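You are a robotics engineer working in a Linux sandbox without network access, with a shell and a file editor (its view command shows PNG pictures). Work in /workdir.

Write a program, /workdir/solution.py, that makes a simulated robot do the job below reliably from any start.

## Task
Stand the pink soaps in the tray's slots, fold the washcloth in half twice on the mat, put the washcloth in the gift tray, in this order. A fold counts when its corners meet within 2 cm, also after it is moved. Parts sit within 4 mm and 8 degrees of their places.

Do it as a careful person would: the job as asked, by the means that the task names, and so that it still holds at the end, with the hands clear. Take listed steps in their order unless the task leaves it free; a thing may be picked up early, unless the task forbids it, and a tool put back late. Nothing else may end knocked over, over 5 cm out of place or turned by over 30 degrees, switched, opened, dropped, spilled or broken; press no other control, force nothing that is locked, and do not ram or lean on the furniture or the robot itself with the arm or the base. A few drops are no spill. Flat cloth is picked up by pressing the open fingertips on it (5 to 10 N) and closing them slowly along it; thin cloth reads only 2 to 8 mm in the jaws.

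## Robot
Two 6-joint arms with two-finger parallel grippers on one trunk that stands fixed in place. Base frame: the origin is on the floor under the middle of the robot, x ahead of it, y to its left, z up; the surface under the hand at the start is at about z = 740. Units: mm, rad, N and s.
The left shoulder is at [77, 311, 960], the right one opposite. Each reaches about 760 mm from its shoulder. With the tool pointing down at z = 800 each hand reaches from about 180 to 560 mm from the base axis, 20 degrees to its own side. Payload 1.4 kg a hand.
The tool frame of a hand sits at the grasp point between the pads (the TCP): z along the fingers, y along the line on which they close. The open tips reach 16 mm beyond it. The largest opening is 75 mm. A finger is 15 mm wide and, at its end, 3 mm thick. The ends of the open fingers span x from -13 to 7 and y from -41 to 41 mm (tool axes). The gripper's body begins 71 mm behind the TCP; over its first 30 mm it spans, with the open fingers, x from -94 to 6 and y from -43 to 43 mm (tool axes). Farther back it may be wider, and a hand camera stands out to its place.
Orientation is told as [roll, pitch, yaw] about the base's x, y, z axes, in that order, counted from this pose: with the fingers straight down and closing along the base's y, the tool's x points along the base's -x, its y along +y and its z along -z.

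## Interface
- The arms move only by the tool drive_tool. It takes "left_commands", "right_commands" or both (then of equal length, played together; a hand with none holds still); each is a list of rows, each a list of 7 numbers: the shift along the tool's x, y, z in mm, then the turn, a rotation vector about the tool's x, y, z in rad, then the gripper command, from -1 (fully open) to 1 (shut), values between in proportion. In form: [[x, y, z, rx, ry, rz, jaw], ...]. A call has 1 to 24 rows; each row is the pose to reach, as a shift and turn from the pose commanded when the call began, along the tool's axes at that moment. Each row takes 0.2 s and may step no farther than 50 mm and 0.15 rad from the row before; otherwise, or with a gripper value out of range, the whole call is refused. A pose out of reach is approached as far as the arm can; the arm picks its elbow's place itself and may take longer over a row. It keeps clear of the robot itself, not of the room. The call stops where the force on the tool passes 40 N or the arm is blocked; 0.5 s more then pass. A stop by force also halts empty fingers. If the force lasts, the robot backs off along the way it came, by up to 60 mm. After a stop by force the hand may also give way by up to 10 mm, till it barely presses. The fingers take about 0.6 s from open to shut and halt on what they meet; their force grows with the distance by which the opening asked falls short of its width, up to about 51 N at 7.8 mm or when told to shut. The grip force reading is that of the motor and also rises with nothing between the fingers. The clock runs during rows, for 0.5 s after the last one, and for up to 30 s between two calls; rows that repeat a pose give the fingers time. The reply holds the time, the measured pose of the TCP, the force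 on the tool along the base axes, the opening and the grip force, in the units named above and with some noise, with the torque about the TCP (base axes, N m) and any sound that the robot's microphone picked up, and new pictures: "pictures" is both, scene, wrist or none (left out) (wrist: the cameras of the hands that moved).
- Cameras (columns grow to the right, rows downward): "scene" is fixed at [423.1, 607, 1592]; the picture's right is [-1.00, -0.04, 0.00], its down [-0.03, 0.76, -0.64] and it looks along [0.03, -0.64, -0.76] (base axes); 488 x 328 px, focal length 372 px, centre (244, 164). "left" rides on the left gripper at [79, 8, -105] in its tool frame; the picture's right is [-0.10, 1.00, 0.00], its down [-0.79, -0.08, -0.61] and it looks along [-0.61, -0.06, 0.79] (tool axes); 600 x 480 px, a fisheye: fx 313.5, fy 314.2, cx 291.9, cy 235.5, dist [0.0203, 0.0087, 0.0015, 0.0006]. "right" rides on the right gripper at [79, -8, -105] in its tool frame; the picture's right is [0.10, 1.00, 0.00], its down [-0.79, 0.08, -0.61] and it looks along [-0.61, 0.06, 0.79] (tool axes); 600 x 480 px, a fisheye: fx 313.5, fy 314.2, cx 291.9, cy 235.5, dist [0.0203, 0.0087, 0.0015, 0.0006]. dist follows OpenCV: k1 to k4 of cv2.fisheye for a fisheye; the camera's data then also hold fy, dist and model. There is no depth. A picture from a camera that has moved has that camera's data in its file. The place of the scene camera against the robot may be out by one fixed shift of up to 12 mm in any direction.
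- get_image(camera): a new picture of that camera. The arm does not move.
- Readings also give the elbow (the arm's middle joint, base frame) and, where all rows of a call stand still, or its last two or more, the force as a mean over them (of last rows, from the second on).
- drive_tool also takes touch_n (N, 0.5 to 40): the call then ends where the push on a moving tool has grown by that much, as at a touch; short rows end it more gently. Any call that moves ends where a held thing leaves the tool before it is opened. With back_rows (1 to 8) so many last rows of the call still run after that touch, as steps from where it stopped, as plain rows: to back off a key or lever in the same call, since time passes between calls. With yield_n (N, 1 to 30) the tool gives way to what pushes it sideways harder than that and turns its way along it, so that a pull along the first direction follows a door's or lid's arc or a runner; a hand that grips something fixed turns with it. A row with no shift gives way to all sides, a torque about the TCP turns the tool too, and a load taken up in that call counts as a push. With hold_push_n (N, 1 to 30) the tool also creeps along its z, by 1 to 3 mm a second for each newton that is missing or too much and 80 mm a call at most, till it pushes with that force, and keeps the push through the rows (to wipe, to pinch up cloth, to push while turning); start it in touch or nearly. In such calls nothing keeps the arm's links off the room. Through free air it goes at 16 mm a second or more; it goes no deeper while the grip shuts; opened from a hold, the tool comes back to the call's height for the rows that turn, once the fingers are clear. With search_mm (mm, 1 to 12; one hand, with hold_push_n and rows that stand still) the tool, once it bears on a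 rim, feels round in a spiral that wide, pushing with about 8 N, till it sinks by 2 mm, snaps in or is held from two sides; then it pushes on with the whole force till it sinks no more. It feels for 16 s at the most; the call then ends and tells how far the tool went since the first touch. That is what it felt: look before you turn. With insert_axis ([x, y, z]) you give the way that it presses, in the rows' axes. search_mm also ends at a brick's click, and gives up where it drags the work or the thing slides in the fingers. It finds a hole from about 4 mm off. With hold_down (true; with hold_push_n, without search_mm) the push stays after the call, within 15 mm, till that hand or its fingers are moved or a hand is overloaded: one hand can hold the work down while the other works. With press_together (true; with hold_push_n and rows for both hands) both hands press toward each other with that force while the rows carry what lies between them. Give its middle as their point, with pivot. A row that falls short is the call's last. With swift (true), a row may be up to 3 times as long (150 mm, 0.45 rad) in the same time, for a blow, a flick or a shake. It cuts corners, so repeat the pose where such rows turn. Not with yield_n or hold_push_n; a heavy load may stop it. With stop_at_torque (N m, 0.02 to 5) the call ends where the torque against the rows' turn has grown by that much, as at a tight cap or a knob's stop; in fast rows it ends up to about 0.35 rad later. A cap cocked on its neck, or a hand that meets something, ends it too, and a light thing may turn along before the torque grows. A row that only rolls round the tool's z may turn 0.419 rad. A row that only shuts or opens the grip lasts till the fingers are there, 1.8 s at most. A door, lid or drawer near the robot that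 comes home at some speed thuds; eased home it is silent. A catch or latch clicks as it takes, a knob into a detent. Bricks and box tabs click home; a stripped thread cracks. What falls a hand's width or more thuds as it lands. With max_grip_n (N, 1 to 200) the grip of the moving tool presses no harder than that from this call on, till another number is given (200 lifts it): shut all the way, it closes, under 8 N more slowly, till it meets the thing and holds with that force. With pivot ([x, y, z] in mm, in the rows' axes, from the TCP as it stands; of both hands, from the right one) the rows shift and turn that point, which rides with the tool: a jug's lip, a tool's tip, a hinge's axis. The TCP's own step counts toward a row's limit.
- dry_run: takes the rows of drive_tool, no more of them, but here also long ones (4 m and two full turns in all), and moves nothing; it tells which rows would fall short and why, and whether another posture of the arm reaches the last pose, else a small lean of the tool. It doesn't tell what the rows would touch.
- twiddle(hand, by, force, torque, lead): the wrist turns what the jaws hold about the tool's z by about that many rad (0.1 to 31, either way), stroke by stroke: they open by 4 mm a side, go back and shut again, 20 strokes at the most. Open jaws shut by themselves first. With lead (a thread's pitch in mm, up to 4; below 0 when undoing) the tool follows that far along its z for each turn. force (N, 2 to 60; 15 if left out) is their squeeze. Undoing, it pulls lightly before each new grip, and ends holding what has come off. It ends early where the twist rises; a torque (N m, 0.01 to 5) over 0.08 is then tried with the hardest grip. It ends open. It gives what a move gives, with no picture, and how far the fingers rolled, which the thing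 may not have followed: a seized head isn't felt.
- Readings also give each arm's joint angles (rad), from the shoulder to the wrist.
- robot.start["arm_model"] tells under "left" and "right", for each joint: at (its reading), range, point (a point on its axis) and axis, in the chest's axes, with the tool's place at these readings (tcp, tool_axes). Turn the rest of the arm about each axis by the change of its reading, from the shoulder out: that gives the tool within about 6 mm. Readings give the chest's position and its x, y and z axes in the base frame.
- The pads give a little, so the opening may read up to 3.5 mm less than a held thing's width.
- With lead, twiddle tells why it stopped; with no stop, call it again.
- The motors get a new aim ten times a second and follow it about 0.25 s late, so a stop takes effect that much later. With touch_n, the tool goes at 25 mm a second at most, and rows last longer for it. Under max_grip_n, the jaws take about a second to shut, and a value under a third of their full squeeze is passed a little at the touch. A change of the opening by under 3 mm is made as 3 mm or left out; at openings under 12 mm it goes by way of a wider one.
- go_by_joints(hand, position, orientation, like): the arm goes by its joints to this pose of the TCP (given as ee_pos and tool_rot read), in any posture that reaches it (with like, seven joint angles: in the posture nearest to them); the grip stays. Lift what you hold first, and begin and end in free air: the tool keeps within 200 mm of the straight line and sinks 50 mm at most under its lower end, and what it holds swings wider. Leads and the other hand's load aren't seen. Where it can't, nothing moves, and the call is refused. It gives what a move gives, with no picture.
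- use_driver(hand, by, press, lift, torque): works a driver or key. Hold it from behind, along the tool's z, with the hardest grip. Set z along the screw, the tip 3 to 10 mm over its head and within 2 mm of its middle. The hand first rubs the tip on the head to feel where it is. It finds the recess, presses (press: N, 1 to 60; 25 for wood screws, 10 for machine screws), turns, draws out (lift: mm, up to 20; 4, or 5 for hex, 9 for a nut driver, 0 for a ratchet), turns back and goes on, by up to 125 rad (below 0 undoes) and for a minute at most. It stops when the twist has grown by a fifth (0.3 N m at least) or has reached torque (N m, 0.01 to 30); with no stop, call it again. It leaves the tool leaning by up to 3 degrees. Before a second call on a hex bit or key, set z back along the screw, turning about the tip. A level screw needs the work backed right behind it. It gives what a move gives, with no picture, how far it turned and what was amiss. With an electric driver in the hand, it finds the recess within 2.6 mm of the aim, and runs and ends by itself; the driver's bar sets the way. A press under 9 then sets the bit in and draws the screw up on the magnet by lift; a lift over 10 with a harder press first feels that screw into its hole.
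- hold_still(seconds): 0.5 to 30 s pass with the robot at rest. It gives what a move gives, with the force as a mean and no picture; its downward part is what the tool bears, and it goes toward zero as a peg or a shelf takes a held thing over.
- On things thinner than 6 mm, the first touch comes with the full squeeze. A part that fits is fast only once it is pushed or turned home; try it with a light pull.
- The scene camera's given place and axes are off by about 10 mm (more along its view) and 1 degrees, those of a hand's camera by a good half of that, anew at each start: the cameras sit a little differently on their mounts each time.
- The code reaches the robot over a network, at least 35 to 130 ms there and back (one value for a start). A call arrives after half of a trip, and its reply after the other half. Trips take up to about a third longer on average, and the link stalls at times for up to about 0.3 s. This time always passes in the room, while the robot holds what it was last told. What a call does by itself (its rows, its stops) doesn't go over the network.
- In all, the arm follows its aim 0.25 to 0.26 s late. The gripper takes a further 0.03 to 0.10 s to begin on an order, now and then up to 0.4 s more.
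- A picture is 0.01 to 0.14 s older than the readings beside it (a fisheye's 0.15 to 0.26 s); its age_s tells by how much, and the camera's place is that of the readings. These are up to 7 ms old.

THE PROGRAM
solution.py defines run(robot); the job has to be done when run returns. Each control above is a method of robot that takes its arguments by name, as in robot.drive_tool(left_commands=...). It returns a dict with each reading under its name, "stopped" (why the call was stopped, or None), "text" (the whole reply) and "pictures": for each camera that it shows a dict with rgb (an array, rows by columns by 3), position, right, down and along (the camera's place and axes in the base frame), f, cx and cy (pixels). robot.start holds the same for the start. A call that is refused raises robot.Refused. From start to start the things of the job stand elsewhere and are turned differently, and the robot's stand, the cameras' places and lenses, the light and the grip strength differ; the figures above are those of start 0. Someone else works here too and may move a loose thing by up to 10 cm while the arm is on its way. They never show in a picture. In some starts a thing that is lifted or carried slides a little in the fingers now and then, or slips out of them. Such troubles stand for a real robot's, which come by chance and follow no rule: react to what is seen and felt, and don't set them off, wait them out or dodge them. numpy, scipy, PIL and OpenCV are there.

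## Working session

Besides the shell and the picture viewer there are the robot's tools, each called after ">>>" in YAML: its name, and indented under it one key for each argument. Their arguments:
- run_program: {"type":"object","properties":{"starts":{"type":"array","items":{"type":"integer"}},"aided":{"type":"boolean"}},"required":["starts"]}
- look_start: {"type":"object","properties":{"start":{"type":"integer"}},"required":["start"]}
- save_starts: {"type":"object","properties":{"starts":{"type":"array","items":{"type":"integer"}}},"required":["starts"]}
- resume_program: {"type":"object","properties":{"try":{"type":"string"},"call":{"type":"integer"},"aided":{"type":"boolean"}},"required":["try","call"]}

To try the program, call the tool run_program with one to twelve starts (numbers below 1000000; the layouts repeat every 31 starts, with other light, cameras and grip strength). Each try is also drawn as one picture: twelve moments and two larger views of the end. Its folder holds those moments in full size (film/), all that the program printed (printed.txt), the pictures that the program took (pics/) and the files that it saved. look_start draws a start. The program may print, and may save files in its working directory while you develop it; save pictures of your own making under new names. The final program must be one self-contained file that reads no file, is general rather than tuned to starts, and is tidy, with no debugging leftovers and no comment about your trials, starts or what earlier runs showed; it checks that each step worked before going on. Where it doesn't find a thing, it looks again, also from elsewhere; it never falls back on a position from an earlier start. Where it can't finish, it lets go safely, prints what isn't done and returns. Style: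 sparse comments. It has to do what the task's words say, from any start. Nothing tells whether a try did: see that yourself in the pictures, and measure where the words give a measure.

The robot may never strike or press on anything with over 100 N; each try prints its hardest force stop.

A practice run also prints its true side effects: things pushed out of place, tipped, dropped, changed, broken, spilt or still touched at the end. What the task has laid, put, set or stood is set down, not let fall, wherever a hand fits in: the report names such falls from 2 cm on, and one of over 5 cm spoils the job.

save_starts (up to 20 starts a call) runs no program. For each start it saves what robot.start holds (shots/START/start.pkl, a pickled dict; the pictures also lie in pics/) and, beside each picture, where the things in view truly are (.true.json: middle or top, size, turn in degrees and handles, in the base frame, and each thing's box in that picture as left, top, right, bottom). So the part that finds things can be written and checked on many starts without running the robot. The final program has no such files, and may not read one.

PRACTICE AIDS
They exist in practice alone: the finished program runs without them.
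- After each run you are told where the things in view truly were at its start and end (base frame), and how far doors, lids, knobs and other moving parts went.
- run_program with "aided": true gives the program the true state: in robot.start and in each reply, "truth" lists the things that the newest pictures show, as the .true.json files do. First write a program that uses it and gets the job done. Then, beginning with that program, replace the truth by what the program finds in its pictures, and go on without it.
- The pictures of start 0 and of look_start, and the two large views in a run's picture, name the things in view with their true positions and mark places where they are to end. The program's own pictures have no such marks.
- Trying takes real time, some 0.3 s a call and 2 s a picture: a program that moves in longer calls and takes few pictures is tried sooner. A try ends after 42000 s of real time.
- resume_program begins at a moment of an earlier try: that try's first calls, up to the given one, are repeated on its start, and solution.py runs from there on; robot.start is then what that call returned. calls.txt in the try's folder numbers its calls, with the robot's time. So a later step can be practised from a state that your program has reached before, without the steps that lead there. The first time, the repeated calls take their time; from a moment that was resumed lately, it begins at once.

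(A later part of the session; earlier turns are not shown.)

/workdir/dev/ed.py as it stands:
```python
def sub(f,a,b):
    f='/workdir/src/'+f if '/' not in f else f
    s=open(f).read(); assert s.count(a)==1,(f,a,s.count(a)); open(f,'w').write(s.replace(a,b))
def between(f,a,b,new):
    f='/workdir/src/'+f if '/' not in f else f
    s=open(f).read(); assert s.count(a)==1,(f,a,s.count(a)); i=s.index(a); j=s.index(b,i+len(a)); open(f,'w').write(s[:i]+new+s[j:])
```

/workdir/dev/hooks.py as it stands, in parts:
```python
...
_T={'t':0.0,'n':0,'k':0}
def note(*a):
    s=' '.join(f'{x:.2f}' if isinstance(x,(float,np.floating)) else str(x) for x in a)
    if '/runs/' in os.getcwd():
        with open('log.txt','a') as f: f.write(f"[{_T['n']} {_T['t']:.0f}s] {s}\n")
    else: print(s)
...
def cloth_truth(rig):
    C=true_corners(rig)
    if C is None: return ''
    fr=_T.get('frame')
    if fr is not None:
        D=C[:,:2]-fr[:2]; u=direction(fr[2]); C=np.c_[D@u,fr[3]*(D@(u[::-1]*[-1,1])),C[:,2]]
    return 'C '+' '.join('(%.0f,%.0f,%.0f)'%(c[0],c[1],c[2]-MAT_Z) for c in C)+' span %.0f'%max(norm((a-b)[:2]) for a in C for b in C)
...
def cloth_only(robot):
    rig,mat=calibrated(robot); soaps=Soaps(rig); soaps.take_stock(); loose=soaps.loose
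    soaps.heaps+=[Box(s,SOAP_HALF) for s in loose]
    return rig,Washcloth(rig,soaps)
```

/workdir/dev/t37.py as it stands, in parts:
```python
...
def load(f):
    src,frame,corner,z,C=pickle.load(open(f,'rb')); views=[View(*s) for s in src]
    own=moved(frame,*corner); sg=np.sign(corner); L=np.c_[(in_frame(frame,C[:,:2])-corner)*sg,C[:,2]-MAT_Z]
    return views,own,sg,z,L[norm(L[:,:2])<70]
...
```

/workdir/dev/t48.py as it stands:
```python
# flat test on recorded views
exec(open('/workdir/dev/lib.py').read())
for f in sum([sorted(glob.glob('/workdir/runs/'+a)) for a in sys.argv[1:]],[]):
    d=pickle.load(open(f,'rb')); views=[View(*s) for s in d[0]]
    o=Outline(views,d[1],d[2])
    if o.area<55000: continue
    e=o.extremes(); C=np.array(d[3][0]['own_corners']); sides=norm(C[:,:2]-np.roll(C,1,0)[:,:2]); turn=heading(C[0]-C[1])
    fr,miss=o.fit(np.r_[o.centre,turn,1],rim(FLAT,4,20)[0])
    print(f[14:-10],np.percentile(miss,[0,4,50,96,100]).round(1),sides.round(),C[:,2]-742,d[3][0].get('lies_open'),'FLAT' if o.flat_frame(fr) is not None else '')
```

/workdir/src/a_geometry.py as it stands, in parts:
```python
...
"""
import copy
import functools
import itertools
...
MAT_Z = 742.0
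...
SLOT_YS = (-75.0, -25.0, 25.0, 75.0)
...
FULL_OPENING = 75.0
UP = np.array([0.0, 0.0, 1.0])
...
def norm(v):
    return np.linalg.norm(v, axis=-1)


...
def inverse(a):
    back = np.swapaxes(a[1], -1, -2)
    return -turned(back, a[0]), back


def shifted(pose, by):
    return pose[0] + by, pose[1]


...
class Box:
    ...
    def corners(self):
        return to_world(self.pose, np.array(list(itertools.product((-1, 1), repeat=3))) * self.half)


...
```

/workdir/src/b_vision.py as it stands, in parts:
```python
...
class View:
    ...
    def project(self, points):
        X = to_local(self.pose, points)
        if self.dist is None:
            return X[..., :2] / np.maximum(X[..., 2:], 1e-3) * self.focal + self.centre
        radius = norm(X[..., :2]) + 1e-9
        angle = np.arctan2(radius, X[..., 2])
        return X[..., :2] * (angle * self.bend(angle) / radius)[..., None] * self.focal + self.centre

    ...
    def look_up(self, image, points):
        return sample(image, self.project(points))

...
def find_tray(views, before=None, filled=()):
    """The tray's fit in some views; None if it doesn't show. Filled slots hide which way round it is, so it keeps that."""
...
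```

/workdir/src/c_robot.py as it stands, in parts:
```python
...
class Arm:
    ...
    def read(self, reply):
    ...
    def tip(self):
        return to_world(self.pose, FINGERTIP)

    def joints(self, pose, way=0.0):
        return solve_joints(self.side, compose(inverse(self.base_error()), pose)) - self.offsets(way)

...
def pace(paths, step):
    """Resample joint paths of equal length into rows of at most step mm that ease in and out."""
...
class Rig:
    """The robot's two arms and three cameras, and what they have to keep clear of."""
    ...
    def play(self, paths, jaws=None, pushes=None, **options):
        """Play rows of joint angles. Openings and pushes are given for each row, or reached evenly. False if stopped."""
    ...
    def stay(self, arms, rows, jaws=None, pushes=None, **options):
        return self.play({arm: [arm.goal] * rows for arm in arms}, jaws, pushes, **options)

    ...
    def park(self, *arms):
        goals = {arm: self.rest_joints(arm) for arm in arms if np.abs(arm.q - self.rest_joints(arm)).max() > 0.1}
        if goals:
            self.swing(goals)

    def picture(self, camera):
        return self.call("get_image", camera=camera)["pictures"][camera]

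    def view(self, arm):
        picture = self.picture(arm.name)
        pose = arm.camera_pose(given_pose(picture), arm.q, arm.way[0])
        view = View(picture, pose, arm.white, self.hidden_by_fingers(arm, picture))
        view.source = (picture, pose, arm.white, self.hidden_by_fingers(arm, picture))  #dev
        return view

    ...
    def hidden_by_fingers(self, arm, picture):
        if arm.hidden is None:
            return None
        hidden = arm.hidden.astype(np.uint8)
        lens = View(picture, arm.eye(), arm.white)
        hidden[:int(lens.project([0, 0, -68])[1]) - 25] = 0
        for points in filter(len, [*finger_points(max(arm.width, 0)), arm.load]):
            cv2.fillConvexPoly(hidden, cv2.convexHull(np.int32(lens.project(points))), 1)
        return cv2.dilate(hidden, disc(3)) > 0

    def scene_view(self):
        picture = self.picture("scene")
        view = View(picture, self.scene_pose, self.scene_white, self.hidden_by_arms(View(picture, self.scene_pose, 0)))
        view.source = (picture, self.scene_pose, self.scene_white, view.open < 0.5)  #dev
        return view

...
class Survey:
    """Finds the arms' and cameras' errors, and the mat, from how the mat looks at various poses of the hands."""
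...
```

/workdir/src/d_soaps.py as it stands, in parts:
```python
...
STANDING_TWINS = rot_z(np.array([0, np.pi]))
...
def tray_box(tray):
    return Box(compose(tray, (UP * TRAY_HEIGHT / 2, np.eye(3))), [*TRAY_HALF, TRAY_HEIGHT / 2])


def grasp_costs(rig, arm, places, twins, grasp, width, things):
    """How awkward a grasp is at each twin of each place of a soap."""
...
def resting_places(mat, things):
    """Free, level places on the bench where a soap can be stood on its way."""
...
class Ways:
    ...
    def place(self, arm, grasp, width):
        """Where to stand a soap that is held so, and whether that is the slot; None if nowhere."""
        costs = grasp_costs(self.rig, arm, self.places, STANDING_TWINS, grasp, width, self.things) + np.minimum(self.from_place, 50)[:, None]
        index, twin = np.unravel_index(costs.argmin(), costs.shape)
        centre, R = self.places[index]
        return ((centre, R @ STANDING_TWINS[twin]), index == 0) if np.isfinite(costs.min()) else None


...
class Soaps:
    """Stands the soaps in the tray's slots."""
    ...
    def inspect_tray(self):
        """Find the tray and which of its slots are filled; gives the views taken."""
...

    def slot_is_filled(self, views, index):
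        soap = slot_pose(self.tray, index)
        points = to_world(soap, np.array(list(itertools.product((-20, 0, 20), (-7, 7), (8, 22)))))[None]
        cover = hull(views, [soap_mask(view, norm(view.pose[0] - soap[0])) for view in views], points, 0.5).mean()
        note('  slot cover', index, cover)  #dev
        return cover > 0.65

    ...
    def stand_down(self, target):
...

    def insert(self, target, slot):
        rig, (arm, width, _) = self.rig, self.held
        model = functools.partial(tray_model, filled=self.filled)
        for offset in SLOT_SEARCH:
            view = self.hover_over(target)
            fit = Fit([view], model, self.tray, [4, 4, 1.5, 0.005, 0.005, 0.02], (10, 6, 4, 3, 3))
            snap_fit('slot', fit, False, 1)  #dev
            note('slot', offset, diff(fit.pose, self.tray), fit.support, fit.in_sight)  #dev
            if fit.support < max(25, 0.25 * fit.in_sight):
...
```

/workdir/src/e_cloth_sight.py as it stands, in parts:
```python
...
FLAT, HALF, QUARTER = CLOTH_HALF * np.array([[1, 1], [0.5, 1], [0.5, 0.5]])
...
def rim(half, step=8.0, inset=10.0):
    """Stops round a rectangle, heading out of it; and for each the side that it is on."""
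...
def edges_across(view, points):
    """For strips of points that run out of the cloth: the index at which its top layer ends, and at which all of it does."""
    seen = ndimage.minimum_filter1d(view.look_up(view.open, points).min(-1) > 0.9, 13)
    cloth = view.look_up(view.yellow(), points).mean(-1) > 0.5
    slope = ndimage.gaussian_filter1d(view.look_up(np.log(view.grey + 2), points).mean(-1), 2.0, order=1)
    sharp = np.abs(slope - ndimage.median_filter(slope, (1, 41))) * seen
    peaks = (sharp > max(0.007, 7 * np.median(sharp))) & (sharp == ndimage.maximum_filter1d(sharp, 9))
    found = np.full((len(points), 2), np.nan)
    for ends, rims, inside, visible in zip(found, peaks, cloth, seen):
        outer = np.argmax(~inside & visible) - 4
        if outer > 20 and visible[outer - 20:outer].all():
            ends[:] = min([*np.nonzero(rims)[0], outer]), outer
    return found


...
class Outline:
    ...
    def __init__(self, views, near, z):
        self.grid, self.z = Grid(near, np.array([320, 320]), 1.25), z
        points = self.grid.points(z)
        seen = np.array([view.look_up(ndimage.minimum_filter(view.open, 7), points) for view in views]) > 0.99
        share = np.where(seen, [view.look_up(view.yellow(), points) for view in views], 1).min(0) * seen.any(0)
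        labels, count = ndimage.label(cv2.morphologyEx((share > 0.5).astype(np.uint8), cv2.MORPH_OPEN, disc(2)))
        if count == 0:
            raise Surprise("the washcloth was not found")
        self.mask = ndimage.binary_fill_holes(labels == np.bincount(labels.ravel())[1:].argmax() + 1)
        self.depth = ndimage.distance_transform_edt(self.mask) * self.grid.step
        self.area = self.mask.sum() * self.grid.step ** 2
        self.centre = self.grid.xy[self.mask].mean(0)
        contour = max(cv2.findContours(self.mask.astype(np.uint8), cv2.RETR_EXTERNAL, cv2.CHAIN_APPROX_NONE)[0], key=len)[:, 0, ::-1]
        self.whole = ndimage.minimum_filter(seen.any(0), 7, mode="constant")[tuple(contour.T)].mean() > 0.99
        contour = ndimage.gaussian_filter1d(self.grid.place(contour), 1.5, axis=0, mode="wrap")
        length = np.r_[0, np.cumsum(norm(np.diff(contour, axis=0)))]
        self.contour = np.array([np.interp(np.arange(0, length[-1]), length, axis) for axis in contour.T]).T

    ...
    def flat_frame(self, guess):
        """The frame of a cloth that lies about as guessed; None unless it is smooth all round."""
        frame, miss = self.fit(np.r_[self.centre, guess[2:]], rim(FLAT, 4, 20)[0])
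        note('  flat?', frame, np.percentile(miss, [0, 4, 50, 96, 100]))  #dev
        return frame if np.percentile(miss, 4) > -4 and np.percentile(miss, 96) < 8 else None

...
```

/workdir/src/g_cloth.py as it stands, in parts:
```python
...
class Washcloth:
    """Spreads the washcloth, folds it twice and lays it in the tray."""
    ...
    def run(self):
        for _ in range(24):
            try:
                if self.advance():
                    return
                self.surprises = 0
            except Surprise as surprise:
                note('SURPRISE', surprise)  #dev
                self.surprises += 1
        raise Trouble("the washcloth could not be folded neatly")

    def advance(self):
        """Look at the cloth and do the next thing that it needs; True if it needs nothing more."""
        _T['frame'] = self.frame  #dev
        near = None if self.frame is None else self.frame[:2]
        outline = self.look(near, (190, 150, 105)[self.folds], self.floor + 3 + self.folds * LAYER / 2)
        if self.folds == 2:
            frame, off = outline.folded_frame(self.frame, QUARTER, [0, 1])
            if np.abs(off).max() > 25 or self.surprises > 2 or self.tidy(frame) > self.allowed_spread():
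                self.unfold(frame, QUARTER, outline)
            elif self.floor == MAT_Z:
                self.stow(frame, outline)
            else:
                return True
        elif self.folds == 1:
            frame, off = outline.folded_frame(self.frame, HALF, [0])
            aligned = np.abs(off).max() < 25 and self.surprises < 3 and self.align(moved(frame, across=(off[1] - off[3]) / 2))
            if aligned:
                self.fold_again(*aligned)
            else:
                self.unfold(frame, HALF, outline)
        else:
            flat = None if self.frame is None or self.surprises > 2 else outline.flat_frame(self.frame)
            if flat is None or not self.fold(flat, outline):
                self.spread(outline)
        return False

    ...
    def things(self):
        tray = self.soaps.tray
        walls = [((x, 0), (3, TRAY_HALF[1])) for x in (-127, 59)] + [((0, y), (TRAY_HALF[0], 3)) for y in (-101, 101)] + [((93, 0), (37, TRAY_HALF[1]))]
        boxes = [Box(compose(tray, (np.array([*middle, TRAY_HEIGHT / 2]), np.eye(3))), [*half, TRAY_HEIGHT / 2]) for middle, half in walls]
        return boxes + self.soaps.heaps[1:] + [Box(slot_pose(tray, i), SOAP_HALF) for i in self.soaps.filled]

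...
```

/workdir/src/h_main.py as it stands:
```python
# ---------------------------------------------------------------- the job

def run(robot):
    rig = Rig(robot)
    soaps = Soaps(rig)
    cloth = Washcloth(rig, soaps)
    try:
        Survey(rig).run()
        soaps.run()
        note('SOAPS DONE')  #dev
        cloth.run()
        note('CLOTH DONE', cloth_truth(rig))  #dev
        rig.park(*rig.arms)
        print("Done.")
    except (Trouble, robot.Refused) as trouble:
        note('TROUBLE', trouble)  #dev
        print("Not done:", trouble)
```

View /workdir/out/a.png

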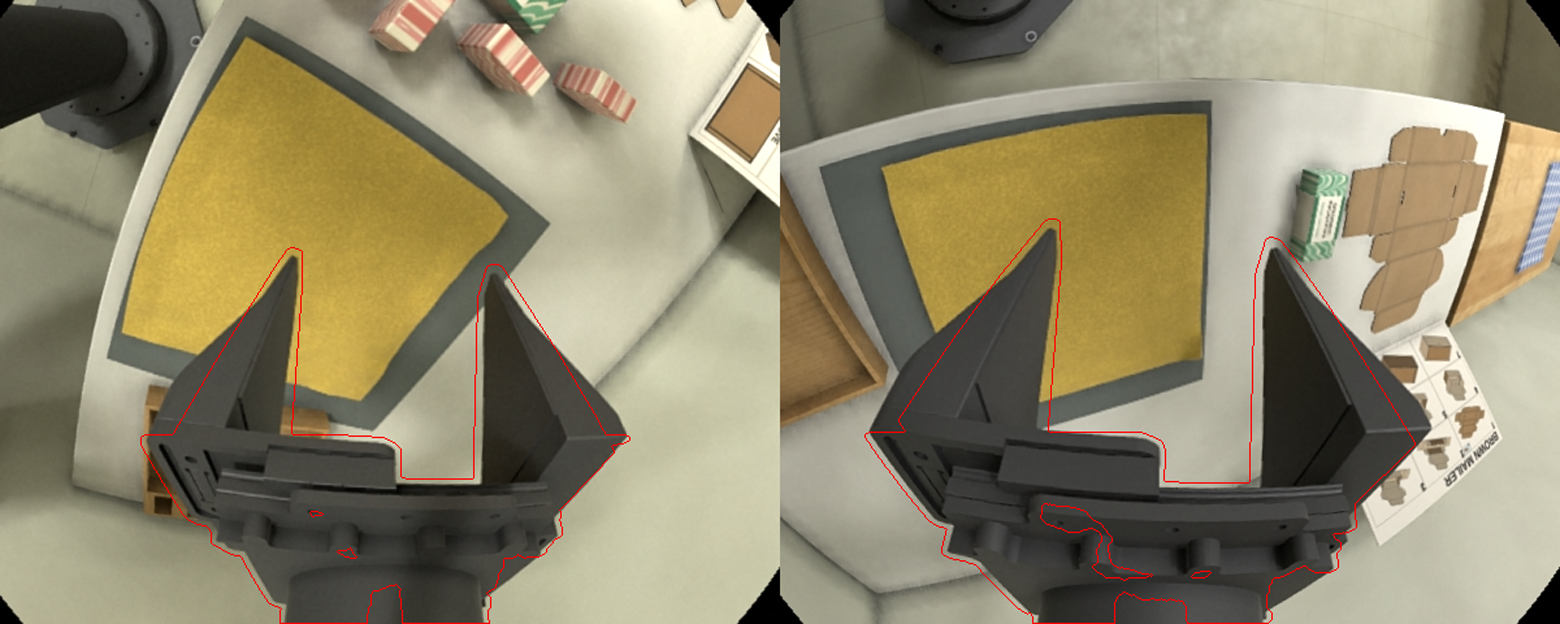

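```bash
cd /workdir; python3 - <<'E'
exec(open('dev/ed.py').read())
sub('c_robot.py',"""        hidden[:int(lens.project([0, 0, -68])[1]) - 25] = 0
""","""        if arm.width < FULL_OPENING - 3:
            hidden[:int(lens.project([0, 0, -68])[1]) - 25] = 0
""")
sub('e_cloth_sight.py',"view.look_up(ndimage.minimum_filter(view.open, 7), points)","view.look_up(view.open, points)")
sub('e_cloth_sight.py',"""rim(FLAT, 4, 20)[0])
""","""rim(FLAT, 4, 14)[0])
        miss = ndimage.median_filter(miss, 7, mode="wrap")
""")
sub('e_cloth_sight.py',"return frame if np.percentile(miss, 4) > -4 and np.percentile(miss, 96) < 8 else None","return frame if miss.min() > -5 and miss.max() < 9 else None")
sub('c_robot.py','''    def picture(self, camera):''','''    def draw_back(self):
        """Open and lift the hands that are down on the bench."""
        for arm in self.arms:
            if arm.tip[2] < MAT_Z + 45:
                self.stay([arm], 3, {arm: max(arm.width, 30)}, {arm: np.zeros(3)})
                self.play(pace({arm: np.array([arm.q, arm.joints(shifted(arm.pose, 70 * UP))])}, 18))

    def picture(self, camera):''')
sub('g_cloth.py',"""                self.surprises += 1
        raise""","""                self.surprises += 1
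                self.rig.draw_back()
        raise""")
sub('g_cloth.py',"""        near = None if self.frame is None else self.frame[:2]
""","""        if self.floor == MAT_Z:
            self.soaps.check_tray()
        near = None if self.frame is None else self.frame[:2]
""")
sub('d_soaps.py','''    def slot_is_filled(self''','''    def check_tray(self):
        """Inspect the tray if the scene camera shows it elsewhere."""
        fit = find_tray([self.rig.scene_view()], self.tray, self.filled)
        note('  tray?', fit and norm(tray_box(fit.pose).corners() - tray_box(self.tray).corners()).max())  #dev
        if fit and norm(tray_box(fit.pose).corners() - tray_box(self.tray).corners()).max() > 20:
            self.inspect_tray()

    def slot_is_filled(self''')
sub('d_soaps.py','''    def insert(self, target, slot):''','''    def give_up(self):
        """Stand a soap that is still held on a free place."""
        if self.held is not None:
            arm, width, in_hand = self.held
            places = resting_places(self.rig.mat, self.things())
            costs = grasp_costs(self.rig, arm, places, STANDING_TWINS, inverse(in_hand), width, self.things())
            index, twin = np.unravel_index(costs.argmin(), costs.shape)
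            if np.isfinite(costs.min()):
                self.stand_down((places[index][0], places[index][1] @ STANDING_TWINS[twin]))

    def insert(self, target, slot):''')
open('src/h_main.py','w').write('''# ---------------------------------------------------------------- the job

def run(robot):
    rig = Rig(robot)
    soaps = Soaps(rig)
    cloth = Washcloth(rig, soaps)
    try:
        Survey(rig).run()
        soaps.run()
        note('SOAPS DONE')  #dev
        cloth.run()
        note('CLOTH DONE', cloth_truth(rig))  #dev
        print("Done.")
    except (Trouble, robot.Refused) as trouble:
        note('TROUBLE', trouble)  #dev
        steps = ["standing the soaps in the slots", "folding the washcloth", "laying it in the tray"]
        print("Not done: %s (%s)." % (", ".join(steps[len(soaps.filled) == len(SLOT_YS):]), trouble))
    for step in (soaps.give_up, rig.draw_back, lambda: rig.park(*rig.arms)):
        with contextlib.suppress(Trouble, robot.Refused):
            step()
''')
sub('a_geometry.py',"import copy\n","import contextlib\nimport copy\n")
E
cat > exp/e29.py <<'E'
def run(robot):
    _T['no redo']=True
    try:
        rig,w=cloth_only(robot)
        w.run(); note('CLOTH DONE',cloth_truth(rig))
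    except Trouble as t: note('TROUBLE',t)
E
python3 dev/build.py exp/e29.py; python3 dev/t48.py '052*/k*cloth.pkl' '051*/k*cloth.pkl' | grep -v "flat?" | cut -c1-150; python3 - <<'E'
import json,glob,numpy as np
for S in range(31):
    T=[t for c in ('scene','right','left') for t in json.load(open(f'/workdir/shots/{S}/pics/000_{c}.true.json'))['things']]
    m=[t for t in T if t['name']=='mat'][0]; so={tuple(t['centre'][:2]) for t in T if t['name']=='guest soap'}
    tr=[t for t in T if t['name']=='gift tray' and 'centre' in t][0]
    print(S,m['top'][:2],'tray',np.subtract(tr['centre'][:2],m['top'][:2]),round(tr['yaw']),'soaps',[tuple(np.subtract(s,m['top'][:2]).astype(int).tolist()) for s in so])
E
```

```text
052_start17/k009 [-2.8 -0.4  2.   6.4  9.2] [265. 254. 273. 276.] [30. 14.  4.  5.] 0.99 FLAT
052_start17/k011 [-9.6  0.2  2.1  4.9  5.5] [270. 276. 275. 267.] [ 3.  7.  3. 18.] 1.0 FLAT
052_start17/k013 [-2.1 -0.9  1.1  4.5  5.5] [272. 276. 273. 269.] [ 3.  7. 10. 18.] 1.0 FLAT
052_start2/k009 [-30.  -30.  -11.2   0.9   6.7] [273. 268. 161. 271.] [10.  7.  9.  3.] 0.8 
052_start2/k011 [-30.  -28.8  -0.4   3.    3.3] [268. 275. 227. 254.] [ 6.  3. 45.  6.] 0.92 
052_start2/k013 [-30.  -30.  -17.4   0.7   2.1] [231. 206. 265. 201.] [ 4. 18. 17.  3.] 0.77 
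052_start29/k013 [-7.2 -0.5  1.5  3.   4.1] [273. 278. 275. 264.] [3. 4. 4. 4.] 1.0 
052_start5/k009 [-30.   -1.8   0.5   5.5   8.5] [275. 278. 274. 265.] [3. 7. 4. 4.] 0.99 
052_start5/k011 [-30.   -1.    1.    5.1   6.6] [275. 269. 274. 276.] [8. 3. 3. 4.] 1.0 FLAT
052_start5/k013 [-12.2  -1.5   1.6   5.1   6.2] [273. 276. 272. 267.] [ 3.  4.  5. 11.] 0.99 FLAT
051_start1/k086 [-12.9 -11.2  -4.1   3.5  11.2] [266. 271. 264. 265.] [5. 4. 3. 1.] 0.95 
051_start1/k133 [-13.4  -2.    0.9   5.5   7.7] [258. 269. 274. 269.] [20.  3.  1. 18.] 1.0 FLAT
051_start1/k168 [-19.  -16.8  -3.1   2.5   7.5] [263. 253. 275. 274.] [1. 1. 3. 3.] 0.92 
051_start1/k170 [-3.5 -2.8  0.9  2.6  3.6] [271. 271. 269. 271.] [3. 8. 8. 7.] 0.99 FLAT
051_start29/k040 [-30.  -28.3  -1.2   1.6   3.7] [205. 262. 245. 259.] [3. 4. 3. 3.] 0.87 
051_start29/k044 [-30.  -13.1  -1.1   2.5   4. ] [259. 273. 273. 274.] [1. 6. 3. 5.] 0.97 
051_start29/k048 [-25.1   0.    2.    5.    5.7] [267. 278. 275. 266.] [ 5.  3.  3. 22.] 1.0 
051_start29/k086 [-10.6  -5.7   0.9   3.3   7.4] [228. 271. 274. 269.] [ 3.  3.  3. 16.] 0.96 
051_start29/k144 [-30.  -24.9  -8.    1.5   3.5] [267. 240. 268. 236.] [ 3. 18. 12.  3.] 0.88 
051_start3/k040 [-19.5 -16.6   0.2   2.3   2.7] [257. 274. 273. 272.] [ 6.  9.  9. 11.] 0.96 
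051_start5/k035 [-30.  -18.8  -0.6   6.5   8.4] [252. 275. 276. 271.] [7. 5. 3. 2.] 0.97 
051_start5/k037 [-30.  -23.2  -3.6   0.9   2.1] [243. 269. 256. 273.] [3. 7. 3. 6.] 0.92 
0 [488.0, -40.0] tray [  45. -256.] -12 soaps [(34, 192), (-119, 230), (48, 246), (-144, 323)]
1 [388.0, 10.0] tray [ 180. -220.] 105 soaps [(-127, 240), (9, 210), (241, 131), (162, 195)]
2 [438.0, -40.0] tray [  46. -273.] -12 soaps [(-144, 288), (-145, 217), (71, 248), (-23, 201)]
3 [488.0, -40.0] tray [  58. -253.] 122 soaps [(34, 208), (189, 231), (-89, 230), (114, 200)]
4 [423.0, -338.0] tray [-228. -246.] -135 soaps [(280, 139), (64, 255), (160, 166), (273, 16)]
5 [488.0, 10.0] tray [   7. -297.] -80 soaps [(91, 288), (-77, 230), (-145, 246), (-1, 247)]
6 [488.0, -90.0] tray [  93. -275.] 66 soaps [(85, 328), (117, 218), (-136, 231), (-6, 199)]
7 [488.0, -90.0] tray [ -39. -266.] 75 soaps [(-144, 291), (-9, 209), (212, 202), (-111, 210)]
8 [387.0, -303.0] tray [-139. -246.] -159 soaps [(222, -36), (128, 325), (357, 9), (170, 129)]
9 [488.0, 10.0] tray [  73. -235.] -8 soaps [(-142, 231), (141, 287), (40, 227), (-45, 213)]
10 [438.0, -40.0] tray [ -17. -247.] -84 soaps [(5, 244), (173, 204), (-133, 223), (61, 188)]
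11 [388.0, -40.0] tray [ 224. -126.] -74 soaps [(135, 236), (30, 237), (67, 345), (-136, 273)]
12 [438.0, 10.0] tray [  49. -255.] -56 soaps [(164, 245), (38, 215), (-54, 227), (-151, 251)]
13 [488.0, -40.0] tray [  55. -280.] 26 soaps [(-94, 210), (-147, 338), (142, 275), (56, 240)]
14 [388.0, 10.0] tray [  86. -253.] 121 soaps [(-120, 220), (235, 151), (-131, 301), (37, 209)]
15 [388.0, 10.0] tray [ 234. -137.] 52 soaps [(184, 246), (-24, 237), (62, 223), (-100, 213)]
16 [388.0, -40.0] tray [  67. -308.] -170 soaps [(-35, 227), (-106, 223), (86, 236), (-137, 310)]
17 [388.0, 10.0] tray [ 101. -310.] 16 soaps [(132, 185), (139, 277), (9, 235), (-151, 276)]
18 [388.0, 10.0] tray [ 145. -252.] -89 soaps [(225, 166), (9, 233), (232, 234), (-141, 243)]
19 [488.0, -40.0] tray [ 104. -263.] 124 soaps [(200, 208), (-94, 239), (92, 326), (53, 246)]
20 [488.0, 10.0] tray [  28. -253.] -120 soaps [(64, 311), (151, 221), (-80, 223), (-15, 224)]
21 [423.0, -338.0] tray [-120. -255.] -82 soaps [(119, 195), (122, 327), (269, 63), (179, 154)]
22 [387.0, -303.0] tray [-166. -183.] 27 soaps [(87, 281), (194, 133), (289, -18), (253, 58)]
23 [438.0, -40.0] tray [   6. -322.] -12 soaps [(211, 233), (-108, 225), (111, 269), (-7, 234)]
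24 [438.0, -40.0] tray [  78. -204.] -2 soaps [(-33, 226), (78, 267), (-146, 267), (192, 197)]
25 [438.0, -40.0] tray [  40. -249.] -24 soaps [(-145, 301), (238, 115), (-52, 223), (-144, 208)]
26 [488.0, 10.0] tray [   6. -253.] -122 soaps [(-25, 236), (-131, 220), (94, 273), (-152, 317)]
27 [388.0, 10.0] tray [  80. -322.] -8 soaps [(233, 230), (-138, 268), (73, 287), (-49, 231)]
28 [438.0, 10.0] tray [  -7. -288.] 122 soaps [(167, 231), (-145, 299), (96, 249), (17, 222)]
29 [488.0, 10.0] tray [ -56. -318.] -83 soaps [(-122, 237), (75, 212), (253, 96), (-12, 236)]
30 [488.0, -90.0] tray [  47. -260.] 2 soaps [(-134, 292), (-47, 231), (106, 194), (107, 286)]
```

```bash
cd /workdir; sed -i 's/miss.min() > -5 and miss.max() < 9/miss.min() > -7 and miss.max() < 9/' src/e_cloth_sight.py; echo "_T['no redo']=True" > exp/e31.py; python3 dev/build.py exp/e31.py
```

```text
(no output)
```

>>> run_program:
  starts: [6,9,11,12]
  aided: true

```text
start 6: the program ran to its end; ended at 855 s after 487 calls; force stops 0; side effects: none; picture: runs/053_start6/film.png
truly, at the start (base frame, mm): gift tray middle [581.0, -365.0, 756.0], turned 66.0 degrees; guest soap middle [482.0, 109.0, 767.0], turned 68.0 degrees; guest soap middle [573.0, 238.0, 767.0], turned -119.0 degrees; guest soap middle [352.0, 141.0, 767.0], turned 149.0 degrees; guest soap middle [605.0, 128.0, 767.0], turned 61.0 degrees; washcloth middle [441.0, -77.0, 760.0], its own corners [[454.0, -75.0, 745.0], [529.0, -159.0, 745.0], [321.0, -70.0, 745.0], [446.0, 62.0, 746.0]], 40% lying open; mat top [488.0, -90.0, 742.0], turned -90.0 degrees; gift tray top [567.0, -397.0, 746.0], turned 66.0 degrees; brown mailer right front ear middle [370.0, 383.0, 741.0], turned to -0.0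 degrees (shut 90.0, open 0.0); brown mailer front wall middle [369.0, 490.0, 741.0], turned to 0.0 degrees (shut 90.0, open 0.0); brown mailer middle [447.0, 490.0, 741.0], turned -90.0 degrees; brown mailer right outer wall middle [447.0, 374.0, 741.0], turned to -0.0 degrees (shut 90.0, open 0.0); brown mailer left front ear middle [370.0, 597.0, 741.0], turned to -0.0 degrees (shut 90.0, open 0.0); brown mailer right wall top middle [447.0, 343.0, 741.0], turned to -0.0 degrees (shut 90.0, open 0.0); brown mailer right inner wall middle [447.0, 313.0, 741.0], turned to -0.0 degrees (shut 90.0, open 0.0); brown mailer left outer wall middle [447.0, 606.0, 741.0], turned to -0.0 degrees (shut 90.0, open 0.0)
truly, at the end (base frame, mm): gift tray middle [581.0, -365.0, 756.0], turned 66.0 degrees; guest soap middle [641.0, -289.0, 774.0], turned -114.0 degrees; guest soap middle [596.0, -268.0, 774.0], turned 67.0 degrees; guest soap middle [688.0, -310.0, 774.0], turned 67.0 degrees; guest soap middle [550.0, -249.0, 774.0], turned 66.0 degrees; washcloth middle [576.0, -388.0, 759.0], its own corners [[563.0, -308.0, 750.0], [550.0, -301.0, 770.0], [550.0, -300.0, 763.0], [555.0, -296.0, 750.0]], 25% lying open; mat top [488.0, -90.0, 742.0], turned -90.0 degrees; gift tray top [567.0, -397.0, 746.0], turned 66.0 degrees; brown mailer right front ear middle [370.0, 383.0, 741.0], turned to -0.0 degrees (shut 90.0, open 0.0); brown mailer front wall middle [369.0, 490.0, 741.0], turned to 0.0 degrees (shut 90.0, open 0.0); brown mailer right outer wall middle [447.0, 374.0, 741.0], turned to -0.0 degrees (shut 90.0, open 0.0); brown mailer right wall top middle [447.0, 343.0, 741.0], turned to -0.0 degrees (shut 90.0, open 0.0); brown mailer right inner wall middle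 [447.0, 313.0, 741.0], turned to -0.0 degrees (shut 90.0, open 0.0); brown mailer middle [447.0, 490.0, 741.0], turned -90.0 degrees; banded soap bar middle [448.0, 220.0, 755.0], turned -4.0 degrees; brown mailer right back ear middle [525.0, 382.0, 741.0], turned to 0.0 degrees (shut 90.0, open 0.0)
truly, parts that move: brown mailer right front ear turns from 90 (shut) to 0 (open) degrees: -0 at the start, -0 to -0 on the way, -0 at the end; brown mailer front wall turns from 90 (shut) to 0 (open) degrees: 0 at the start, 0 to 0 on the way, 0 at the end; brown mailer right outer wall turns from 90 (shut) to 0 (open) degrees: -0 at the start, -0 to -0 on the way, -0 at the end; brown mailer left front ear turns from 90 (shut) to 0 (open) degrees: -0 at the start, -0 to -0 on the way, -0 at the end; brown mailer right wall top turns from 90 (shut) to 0 (open) degrees: -0 at the start, -0 to -0 on the way, -0 at the end; brown mailer right inner wall turns from 90 (shut) to 0 (open) degrees: -0 at the start, -0 to -0 on the way, -0 at the end; brown mailer left outer wall turns from 90 (shut) to 0 (open) degrees: -0 at the start, -0 to -0 on the way, -0 at the end; brown mailer right back ear turns from 90 (shut) to 0 (open) degrees: 0 at the start, 0 to 0 on the way, 0 at the end
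Done.

start 9: the program ran to its end; ended at 1311 s after 747 calls; force stops 0; side effects: none; picture: runs/053_start9/film.png
truly, at the start (base frame, mm): gift tray middle [561.0, -225.0, 756.0], turned -8.0 degrees; guest soap middle [346.0, 241.0, 767.0], turned -136.0 degrees; guest soap middle [629.0, 297.0, 767.0], turned 1.0 degrees; guest soap middle [443.0, 223.0, 767.0], turned 157.0 degrees; guest soap middle [528.0, 237.0, 767.0], turned 45.0 degrees; washcloth middle [441.0, 23.0, 760.0], its own corners [[454.0, 25.0, 745.0], [529.0, -59.0, 745.0], [321.0, 30.0, 745.0], [446.0, 162.0, 746.0]], 40% lying open; mat top [488.0, 10.0, 742.0], turned -90.0 degrees; gift tray top [527.0, -220.0, 746.0], turned -8.0 degrees; brown mailer right front ear middle [370.0, 483.0, 741.0], turned to -0.0 degrees (shut 90.0, open 0.0); brown mailer front wall middle [369.0, 590.0, 741.0], turned to 0.0 degrees (shut 90.0, open 0.0); brown mailer right outer wall middle [447.0, 474.0, 741.0], turned to -0.0 degrees (shut 90.0, open 0.0); brown mailer right wall top middle [447.0, 443.0, 741.0], turned to -0.0 degrees (shut 90.0, open 0.0); brown mailer right inner wall middle [447.0, 413.0, 741.0], turned to -0.0 degrees (shut 90.0, open 0.0); brown mailer middle [447.0, 590.0, 741.0], turned -90.0 degrees; banded soap bar middle [448.0, 320.0, 755.0], turned -4.0 degrees; brown mailer left front ear middle [370.0, 697.0, 741.0], turned to -0.0 degrees (shut 90.0, open 0.0)
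truly, at the end (base frame, mm): gift tray middle [560.0, -225.0, 756.0], turned -8.0 degrees; guest soap middle [664.0, -164.0, 774.0], turned 172.0 degrees; guest soap middle [649.0, -262.0, 773.0], turned -8.0 degrees; guest soap middle [656.0, -214.0, 773.0], turned 172.0 degrees; guest soap middle [643.0, -312.0, 772.0], turned 171.0 degrees; washcloth middle [397.0, 0.0, 756.0], its own corners [[305.0, -17.0, 760.0], [303.0, 6.0, 751.0], [310.0, -2.0, 744.0], [311.0, -3.0, 772.0]], 27% lying open; mat top [488.0, 10.0, 742.0], turned -90.0 degrees; gift tray top [527.0, -220.0, 746.0], turned -8.0 degrees; brown mailer right front ear middle [370.0, 483.0, 741.0], turned to -0.0 degrees (shut 90.0, open 0.0); banded soap bar middle [448.0, 320.0, 755.0], turned -4.0 degrees; brown mailer right inner wall middle [447.0, 413.0, 741.0], turned to -0.0 degrees (shut 90.0, open 0.0); brown mailer right wall top middle [447.0, 443.0, 741.0], turned to -0.0 degrees (shut 90.0, open 0.0); brown mailer right outer wall middle [447.0, 474.0, 741.0], turned to -0.0 degrees (shut 90.0, open 0.0); brown mailer front wall middle [369.0, 590.0, 741.0], turned to 0.0 degrees (shut 90.0, open 0.0); brown mailer middle [447.0, 590.0, 741.0], turned -90.0 degrees; brown mailer right back ear middle [525.0, 482.0, 741.0], turned to 0.0 degrees (shut 90.0, open 0.0)
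truly, parts that move: brown mailer right front ear turns from 90 (shut) to 0 (open) degrees: -0 at the start, -0 to -0 on the way, -0 at the end; brown mailer front wall turns from 90 (shut) to 0 (open) degrees: 0 at the start, 0 to 0 on the way, 0 at the end; brown mailer right outer wall turns from 90 (shut) to 0 (open) degrees: -0 at the start, -0 to -0 on the way, -0 at the end; brown mailer right wall top turns from 90 (shut) to 0 (open) degrees: -0 at the start, -0 to -0 on the way, -0 at the end; brown mailer right inner wall turns from 90 (shut) to 0 (open) degrees: -0 at the start, -0 to -0 on the way, -0 at the end; brown mailer left front ear turns from 90 (shut) to 0 (open) degrees: -0 at the start, -0 to -0 on the way, -0 at the end; brown mailer right back ear turns from 90 (shut) to 0 (open) degrees: 0 at the start, 0 to 0 on the way, 0 at the end; brown mailer right lid wing turns from 90 (shut) to 0 (open) degrees: 0 at the start, 0 to 0 on the way, 0 at the end
Not done: folding the washcloth, laying it in the tray (would unfold).

start 11: the program ran to its end; ended at 839 s after 476 calls; force stops 0; side effects: none; picture: runs/053_start11/film.png
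truly, at the start (base frame, mm): gift tray middle [612.0, -166.0, 756.0], turned -74.0 degrees; guest soap middle [252.0, 233.0, 767.0], turned -66.0 degrees; guest soap middle [455.0, 305.0, 767.0], turned 58.0 degrees; guest soap middle [523.0, 196.0, 767.0], turned 149.0 degrees; guest soap middle [418.0, 197.0, 767.0], turned -84.0 degrees; washcloth middle [341.0, -27.0, 760.0], its own corners [[354.0, -25.0, 745.0], [429.0, -109.0, 745.0], [221.0, -20.0, 745.0], [346.0, 112.0, 746.0]], 40% lying open; mat top [388.0, -40.0, 742.0], turned -90.0 degrees; gift tray top [602.0, -133.0, 747.0], turned -74.0 degrees; brown mailer right front ear middle [270.0, 433.0, 741.0], turned to -0.0 degrees (shut 90.0, open 0.0); brown mailer front wall middle [269.0, 540.0, 741.0], turned to 0.0 degrees (shut 90.0, open 0.0); brown mailer right outer wall middle [347.0, 424.0, 741.0], turned to -0.0 degrees (shut 90.0, open 0.0); brown mailer middle [347.0, 540.0, 741.0], turned -90.0 degrees; brown mailer right wall top middle [347.0, 393.0, 741.0], turned to -0.0 degrees (shut 90.0, open 0.0); brown mailer right inner wall middle [347.0, 363.0, 741.0], turned to -0.0 degrees (shut 90.0, open 0.0); brown mailer left front ear middle [270.0, 647.0, 741.0], turned to -0.0 degrees (shut 90.0, open 0.0); brown mailer right back ear middle [425.0, 433.0, 741.0], turned to 0.0 degrees (shut 90.0, open 0.0)
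truly, at the end (base frame, mm): gift tray middle [611.0, -166.0, 756.0], turned -75.0 degrees; guest soap middle [563.0, -276.0, 774.0], turned 105.0 degrees; guest soap middle [612.0, -264.0, 773.0], turned -74.0 degrees; guest soap middle [659.0, -249.0, 773.0], turned 105.0 degrees; guest soap middle [709.0, -235.0, 772.0], turned -74.0 degrees; washcloth middle [615.0, -141.0, 760.0], its own corners [[561.0, -212.0, 761.0], [566.0, -211.0, 755.0], [565.0, -215.0, 750.0], [563.0, -211.0, 767.0]], 25% lying open; mat top [388.0, -40.0, 742.0], turned -90.0 degrees; gift tray top [602.0, -133.0, 747.0], turned -75.0 degrees; brown mailer right front ear middle [270.0, 433.0, 741.0], turned to -0.0 degrees (shut 90.0, open 0.0); brown mailer right wall top middle [347.0, 393.0, 741.0], turned to -0.0 degrees (shut 90.0, open 0.0); brown mailer right inner wall middle [347.0, 363.0, 741.0], turned to -0.0 degrees (shut 90.0, open 0.0); brown mailer right outer wall middle [347.0, 424.0, 741.0], turned to -0.0 degrees (shut 90.0, open 0.0); banded soap bar middle [348.0, 270.0, 755.0], turned -4.0 degrees; brown mailer front wall middle [269.0, 540.0, 741.0], turned to 0.0 degrees (shut 90.0, open 0.0); brown mailer middle [347.0, 540.0, 741.0], turned -90.0 degrees; brown mailer right back ear middle [425.0, 433.0, 741.0], turned to 0.0 degrees (shut 90.0, open 0.0)
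truly, parts that move: brown mailer right front ear turns from 90 (shut) to 0 (open) degrees: -0 at the start, -0 to -0 on the way, -0 at the end; brown mailer front wall turns from 90 (shut) to 0 (open) degrees: 0 at the start, 0 to 0 on the way, 0 at the end; brown mailer right outer wall turns from 90 (shut) to 0 (open) degrees: -0 at the start, -0 to -0 on the way, -0 at the end; brown mailer right wall top turns from 90 (shut) to 0 (open) degrees: -0 at the start, -0 to -0 on the way, -0 at the end; brown mailer right inner wall turns from 90 (shut) to 0 (open) degrees: -0 at the start, -0 to -0 on the way, -0 at the end; brown mailer left front ear turns from 90 (shut) to 0 (open) degrees: -0 at the start, -0 to -0 on the way, -0 at the end; brown mailer right back ear turns from 90 (shut) to 0 (open) degrees: 0 at the start, 0 to 0 on the way, 0 at the end; brown mailer right lid wing turns from 90 (shut) to 0 (open) degrees: 0 at the start, 0 to 0 on the way, 0 at the end
Done.

start 12: the program ran to its end; ended at 976 s after 551 calls; force stops 0; side effects: none; picture: runs/053_start12/film.png
truly, at the start (base frame, mm): gift tray middle [487.0, -245.0, 756.0], turned -56.0 degrees; guest soap middle [476.0, 225.0, 767.0], turned -62.0 degrees; guest soap middle [287.0, 261.0, 767.0], turned -153.0 degrees; guest soap middle [384.0, 237.0, 767.0], turned 102.0 degrees; guest soap middle [602.0, 255.0, 767.0], turned -176.0 degrees; washcloth middle [353.0, 13.0, 761.0], its own corners [[392.0, 32.0, 745.0], [428.0, -75.0, 745.0], [241.0, 7.0, 744.0], [354.0, 163.0, 746.0]], 37% lying open; mat top [438.0, 10.0, 742.0], turned -90.0 degrees; gift tray top [468.0, -217.0, 747.0], turned -56.0 degrees; banded soap bar middle [398.0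, 320.0, 755.0], turned -4.0 degrees; brown mailer right inner wall middle [397.0, 413.0, 741.0], turned to -0.0 degrees (shut 90.0, open 0.0); brown mailer right wall top middle [397.0, 443.0, 741.0], turned to -0.0 degrees (shut 90.0, open 0.0); brown mailer right front ear middle [319.0, 483.0, 741.0], turned to -0.0 degrees (shut 90.0, open 0.0); brown mailer right outer wall middle [397.0, 474.0, 741.0], turned to -0.0 degrees (shut 90.0, open 0.0)
truly, at the end (base frame, mm): gift tray middle [486.0, -245.0, 757.0], turned -57.0 degrees; guest soap middle [558.0, -309.0, 772.0], turned 123.0 degrees; guest soap middle [474.0, -365.0, 772.0], turned 123.0 degrees; guest soap middle [600.0, -282.0, 772.0], turned -57.0 degrees; guest soap middle [517.0, -338.0, 772.0], turned -58.0 degrees; washcloth middle [462.0, -219.0, 759.0], its own corners [[381.0, -194.0, 779.0], [377.0, -197.0, 751.0], [368.0, -206.0, 752.0], [369.0, -202.0, 760.0]], 27% lying open; mat top [438.0, 10.0, 742.0], turned -90.0 degrees; gift tray top [467.0, -216.0, 747.0], turned -57.0 degrees; brown mailer right front ear middle [319.0, 483.0, 741.0], turned to -0.0 degrees (shut 90.0, open 0.0); banded soap bar middle [398.0, 320.0, 755.0], turned -4.0 degrees; brown mailer right inner wall middle [397.0, 413.0, 741.0], turned to -0.0 degrees (shut 90.0, open 0.0); brown mailer right wall top middle [397.0, 443.0, 741.0], turned to -0.0 degrees (shut 90.0, open 0.0); brown mailer right outer wall middle [397.0, 474.0, 741.0], turned to -0.0 degrees (shut 90.0, open 0.0); brown mailer front wall middle [318.0, 590.0, 741.0], turned to 0.0 degrees (shut 90.0, open 0.0); brown mailer right back ear middle [475.0, 483.0, 741.0], turned to 0.0 degrees (shut 90.0, open 0.0); brown mailer middle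 [397.0, 590.0, 741.0], turned -90.0 degrees
truly, parts that move: brown mailer right inner wall turns from 90 (shut) to 0 (open) degrees: -0 at the start, -0 to -0 on the way, -0 at the end; brown mailer right wall top turns from 90 (shut) to 0 (open) degrees: -0 at the start, -0 to -0 on the way, -0 at the end; brown mailer right front ear turns from 90 (shut) to 0 (open) degrees: -0 at the start, -0 to -0 on the way, -0 at the end; brown mailer right outer wall turns from 90 (shut) to 0 (open) degrees: -0 at the start, -0 to -0 on the way, -0 at the end; brown mailer front wall turns from 90 (shut) to 0 (open) degrees: 0 at the start, 0 to 0 on the way, 0 at the end; brown mailer right back ear turns from 90 (shut) to 0 (open) degrees: 0 at the start, 0 to 0 on the way, 0 at the end; brown mailer right lid wing turns from 90 (shut) to 0 (open) degrees: 0 at the start, 0 to 0 on the way, 0 at the end; brown mailer back wall turns from 90 (shut) to 0 (open) degrees: -0 at the start, -0 to -0 on the way, -0 at the end
Not done: folding the washcloth, laying it in the tray (would unfold).
```

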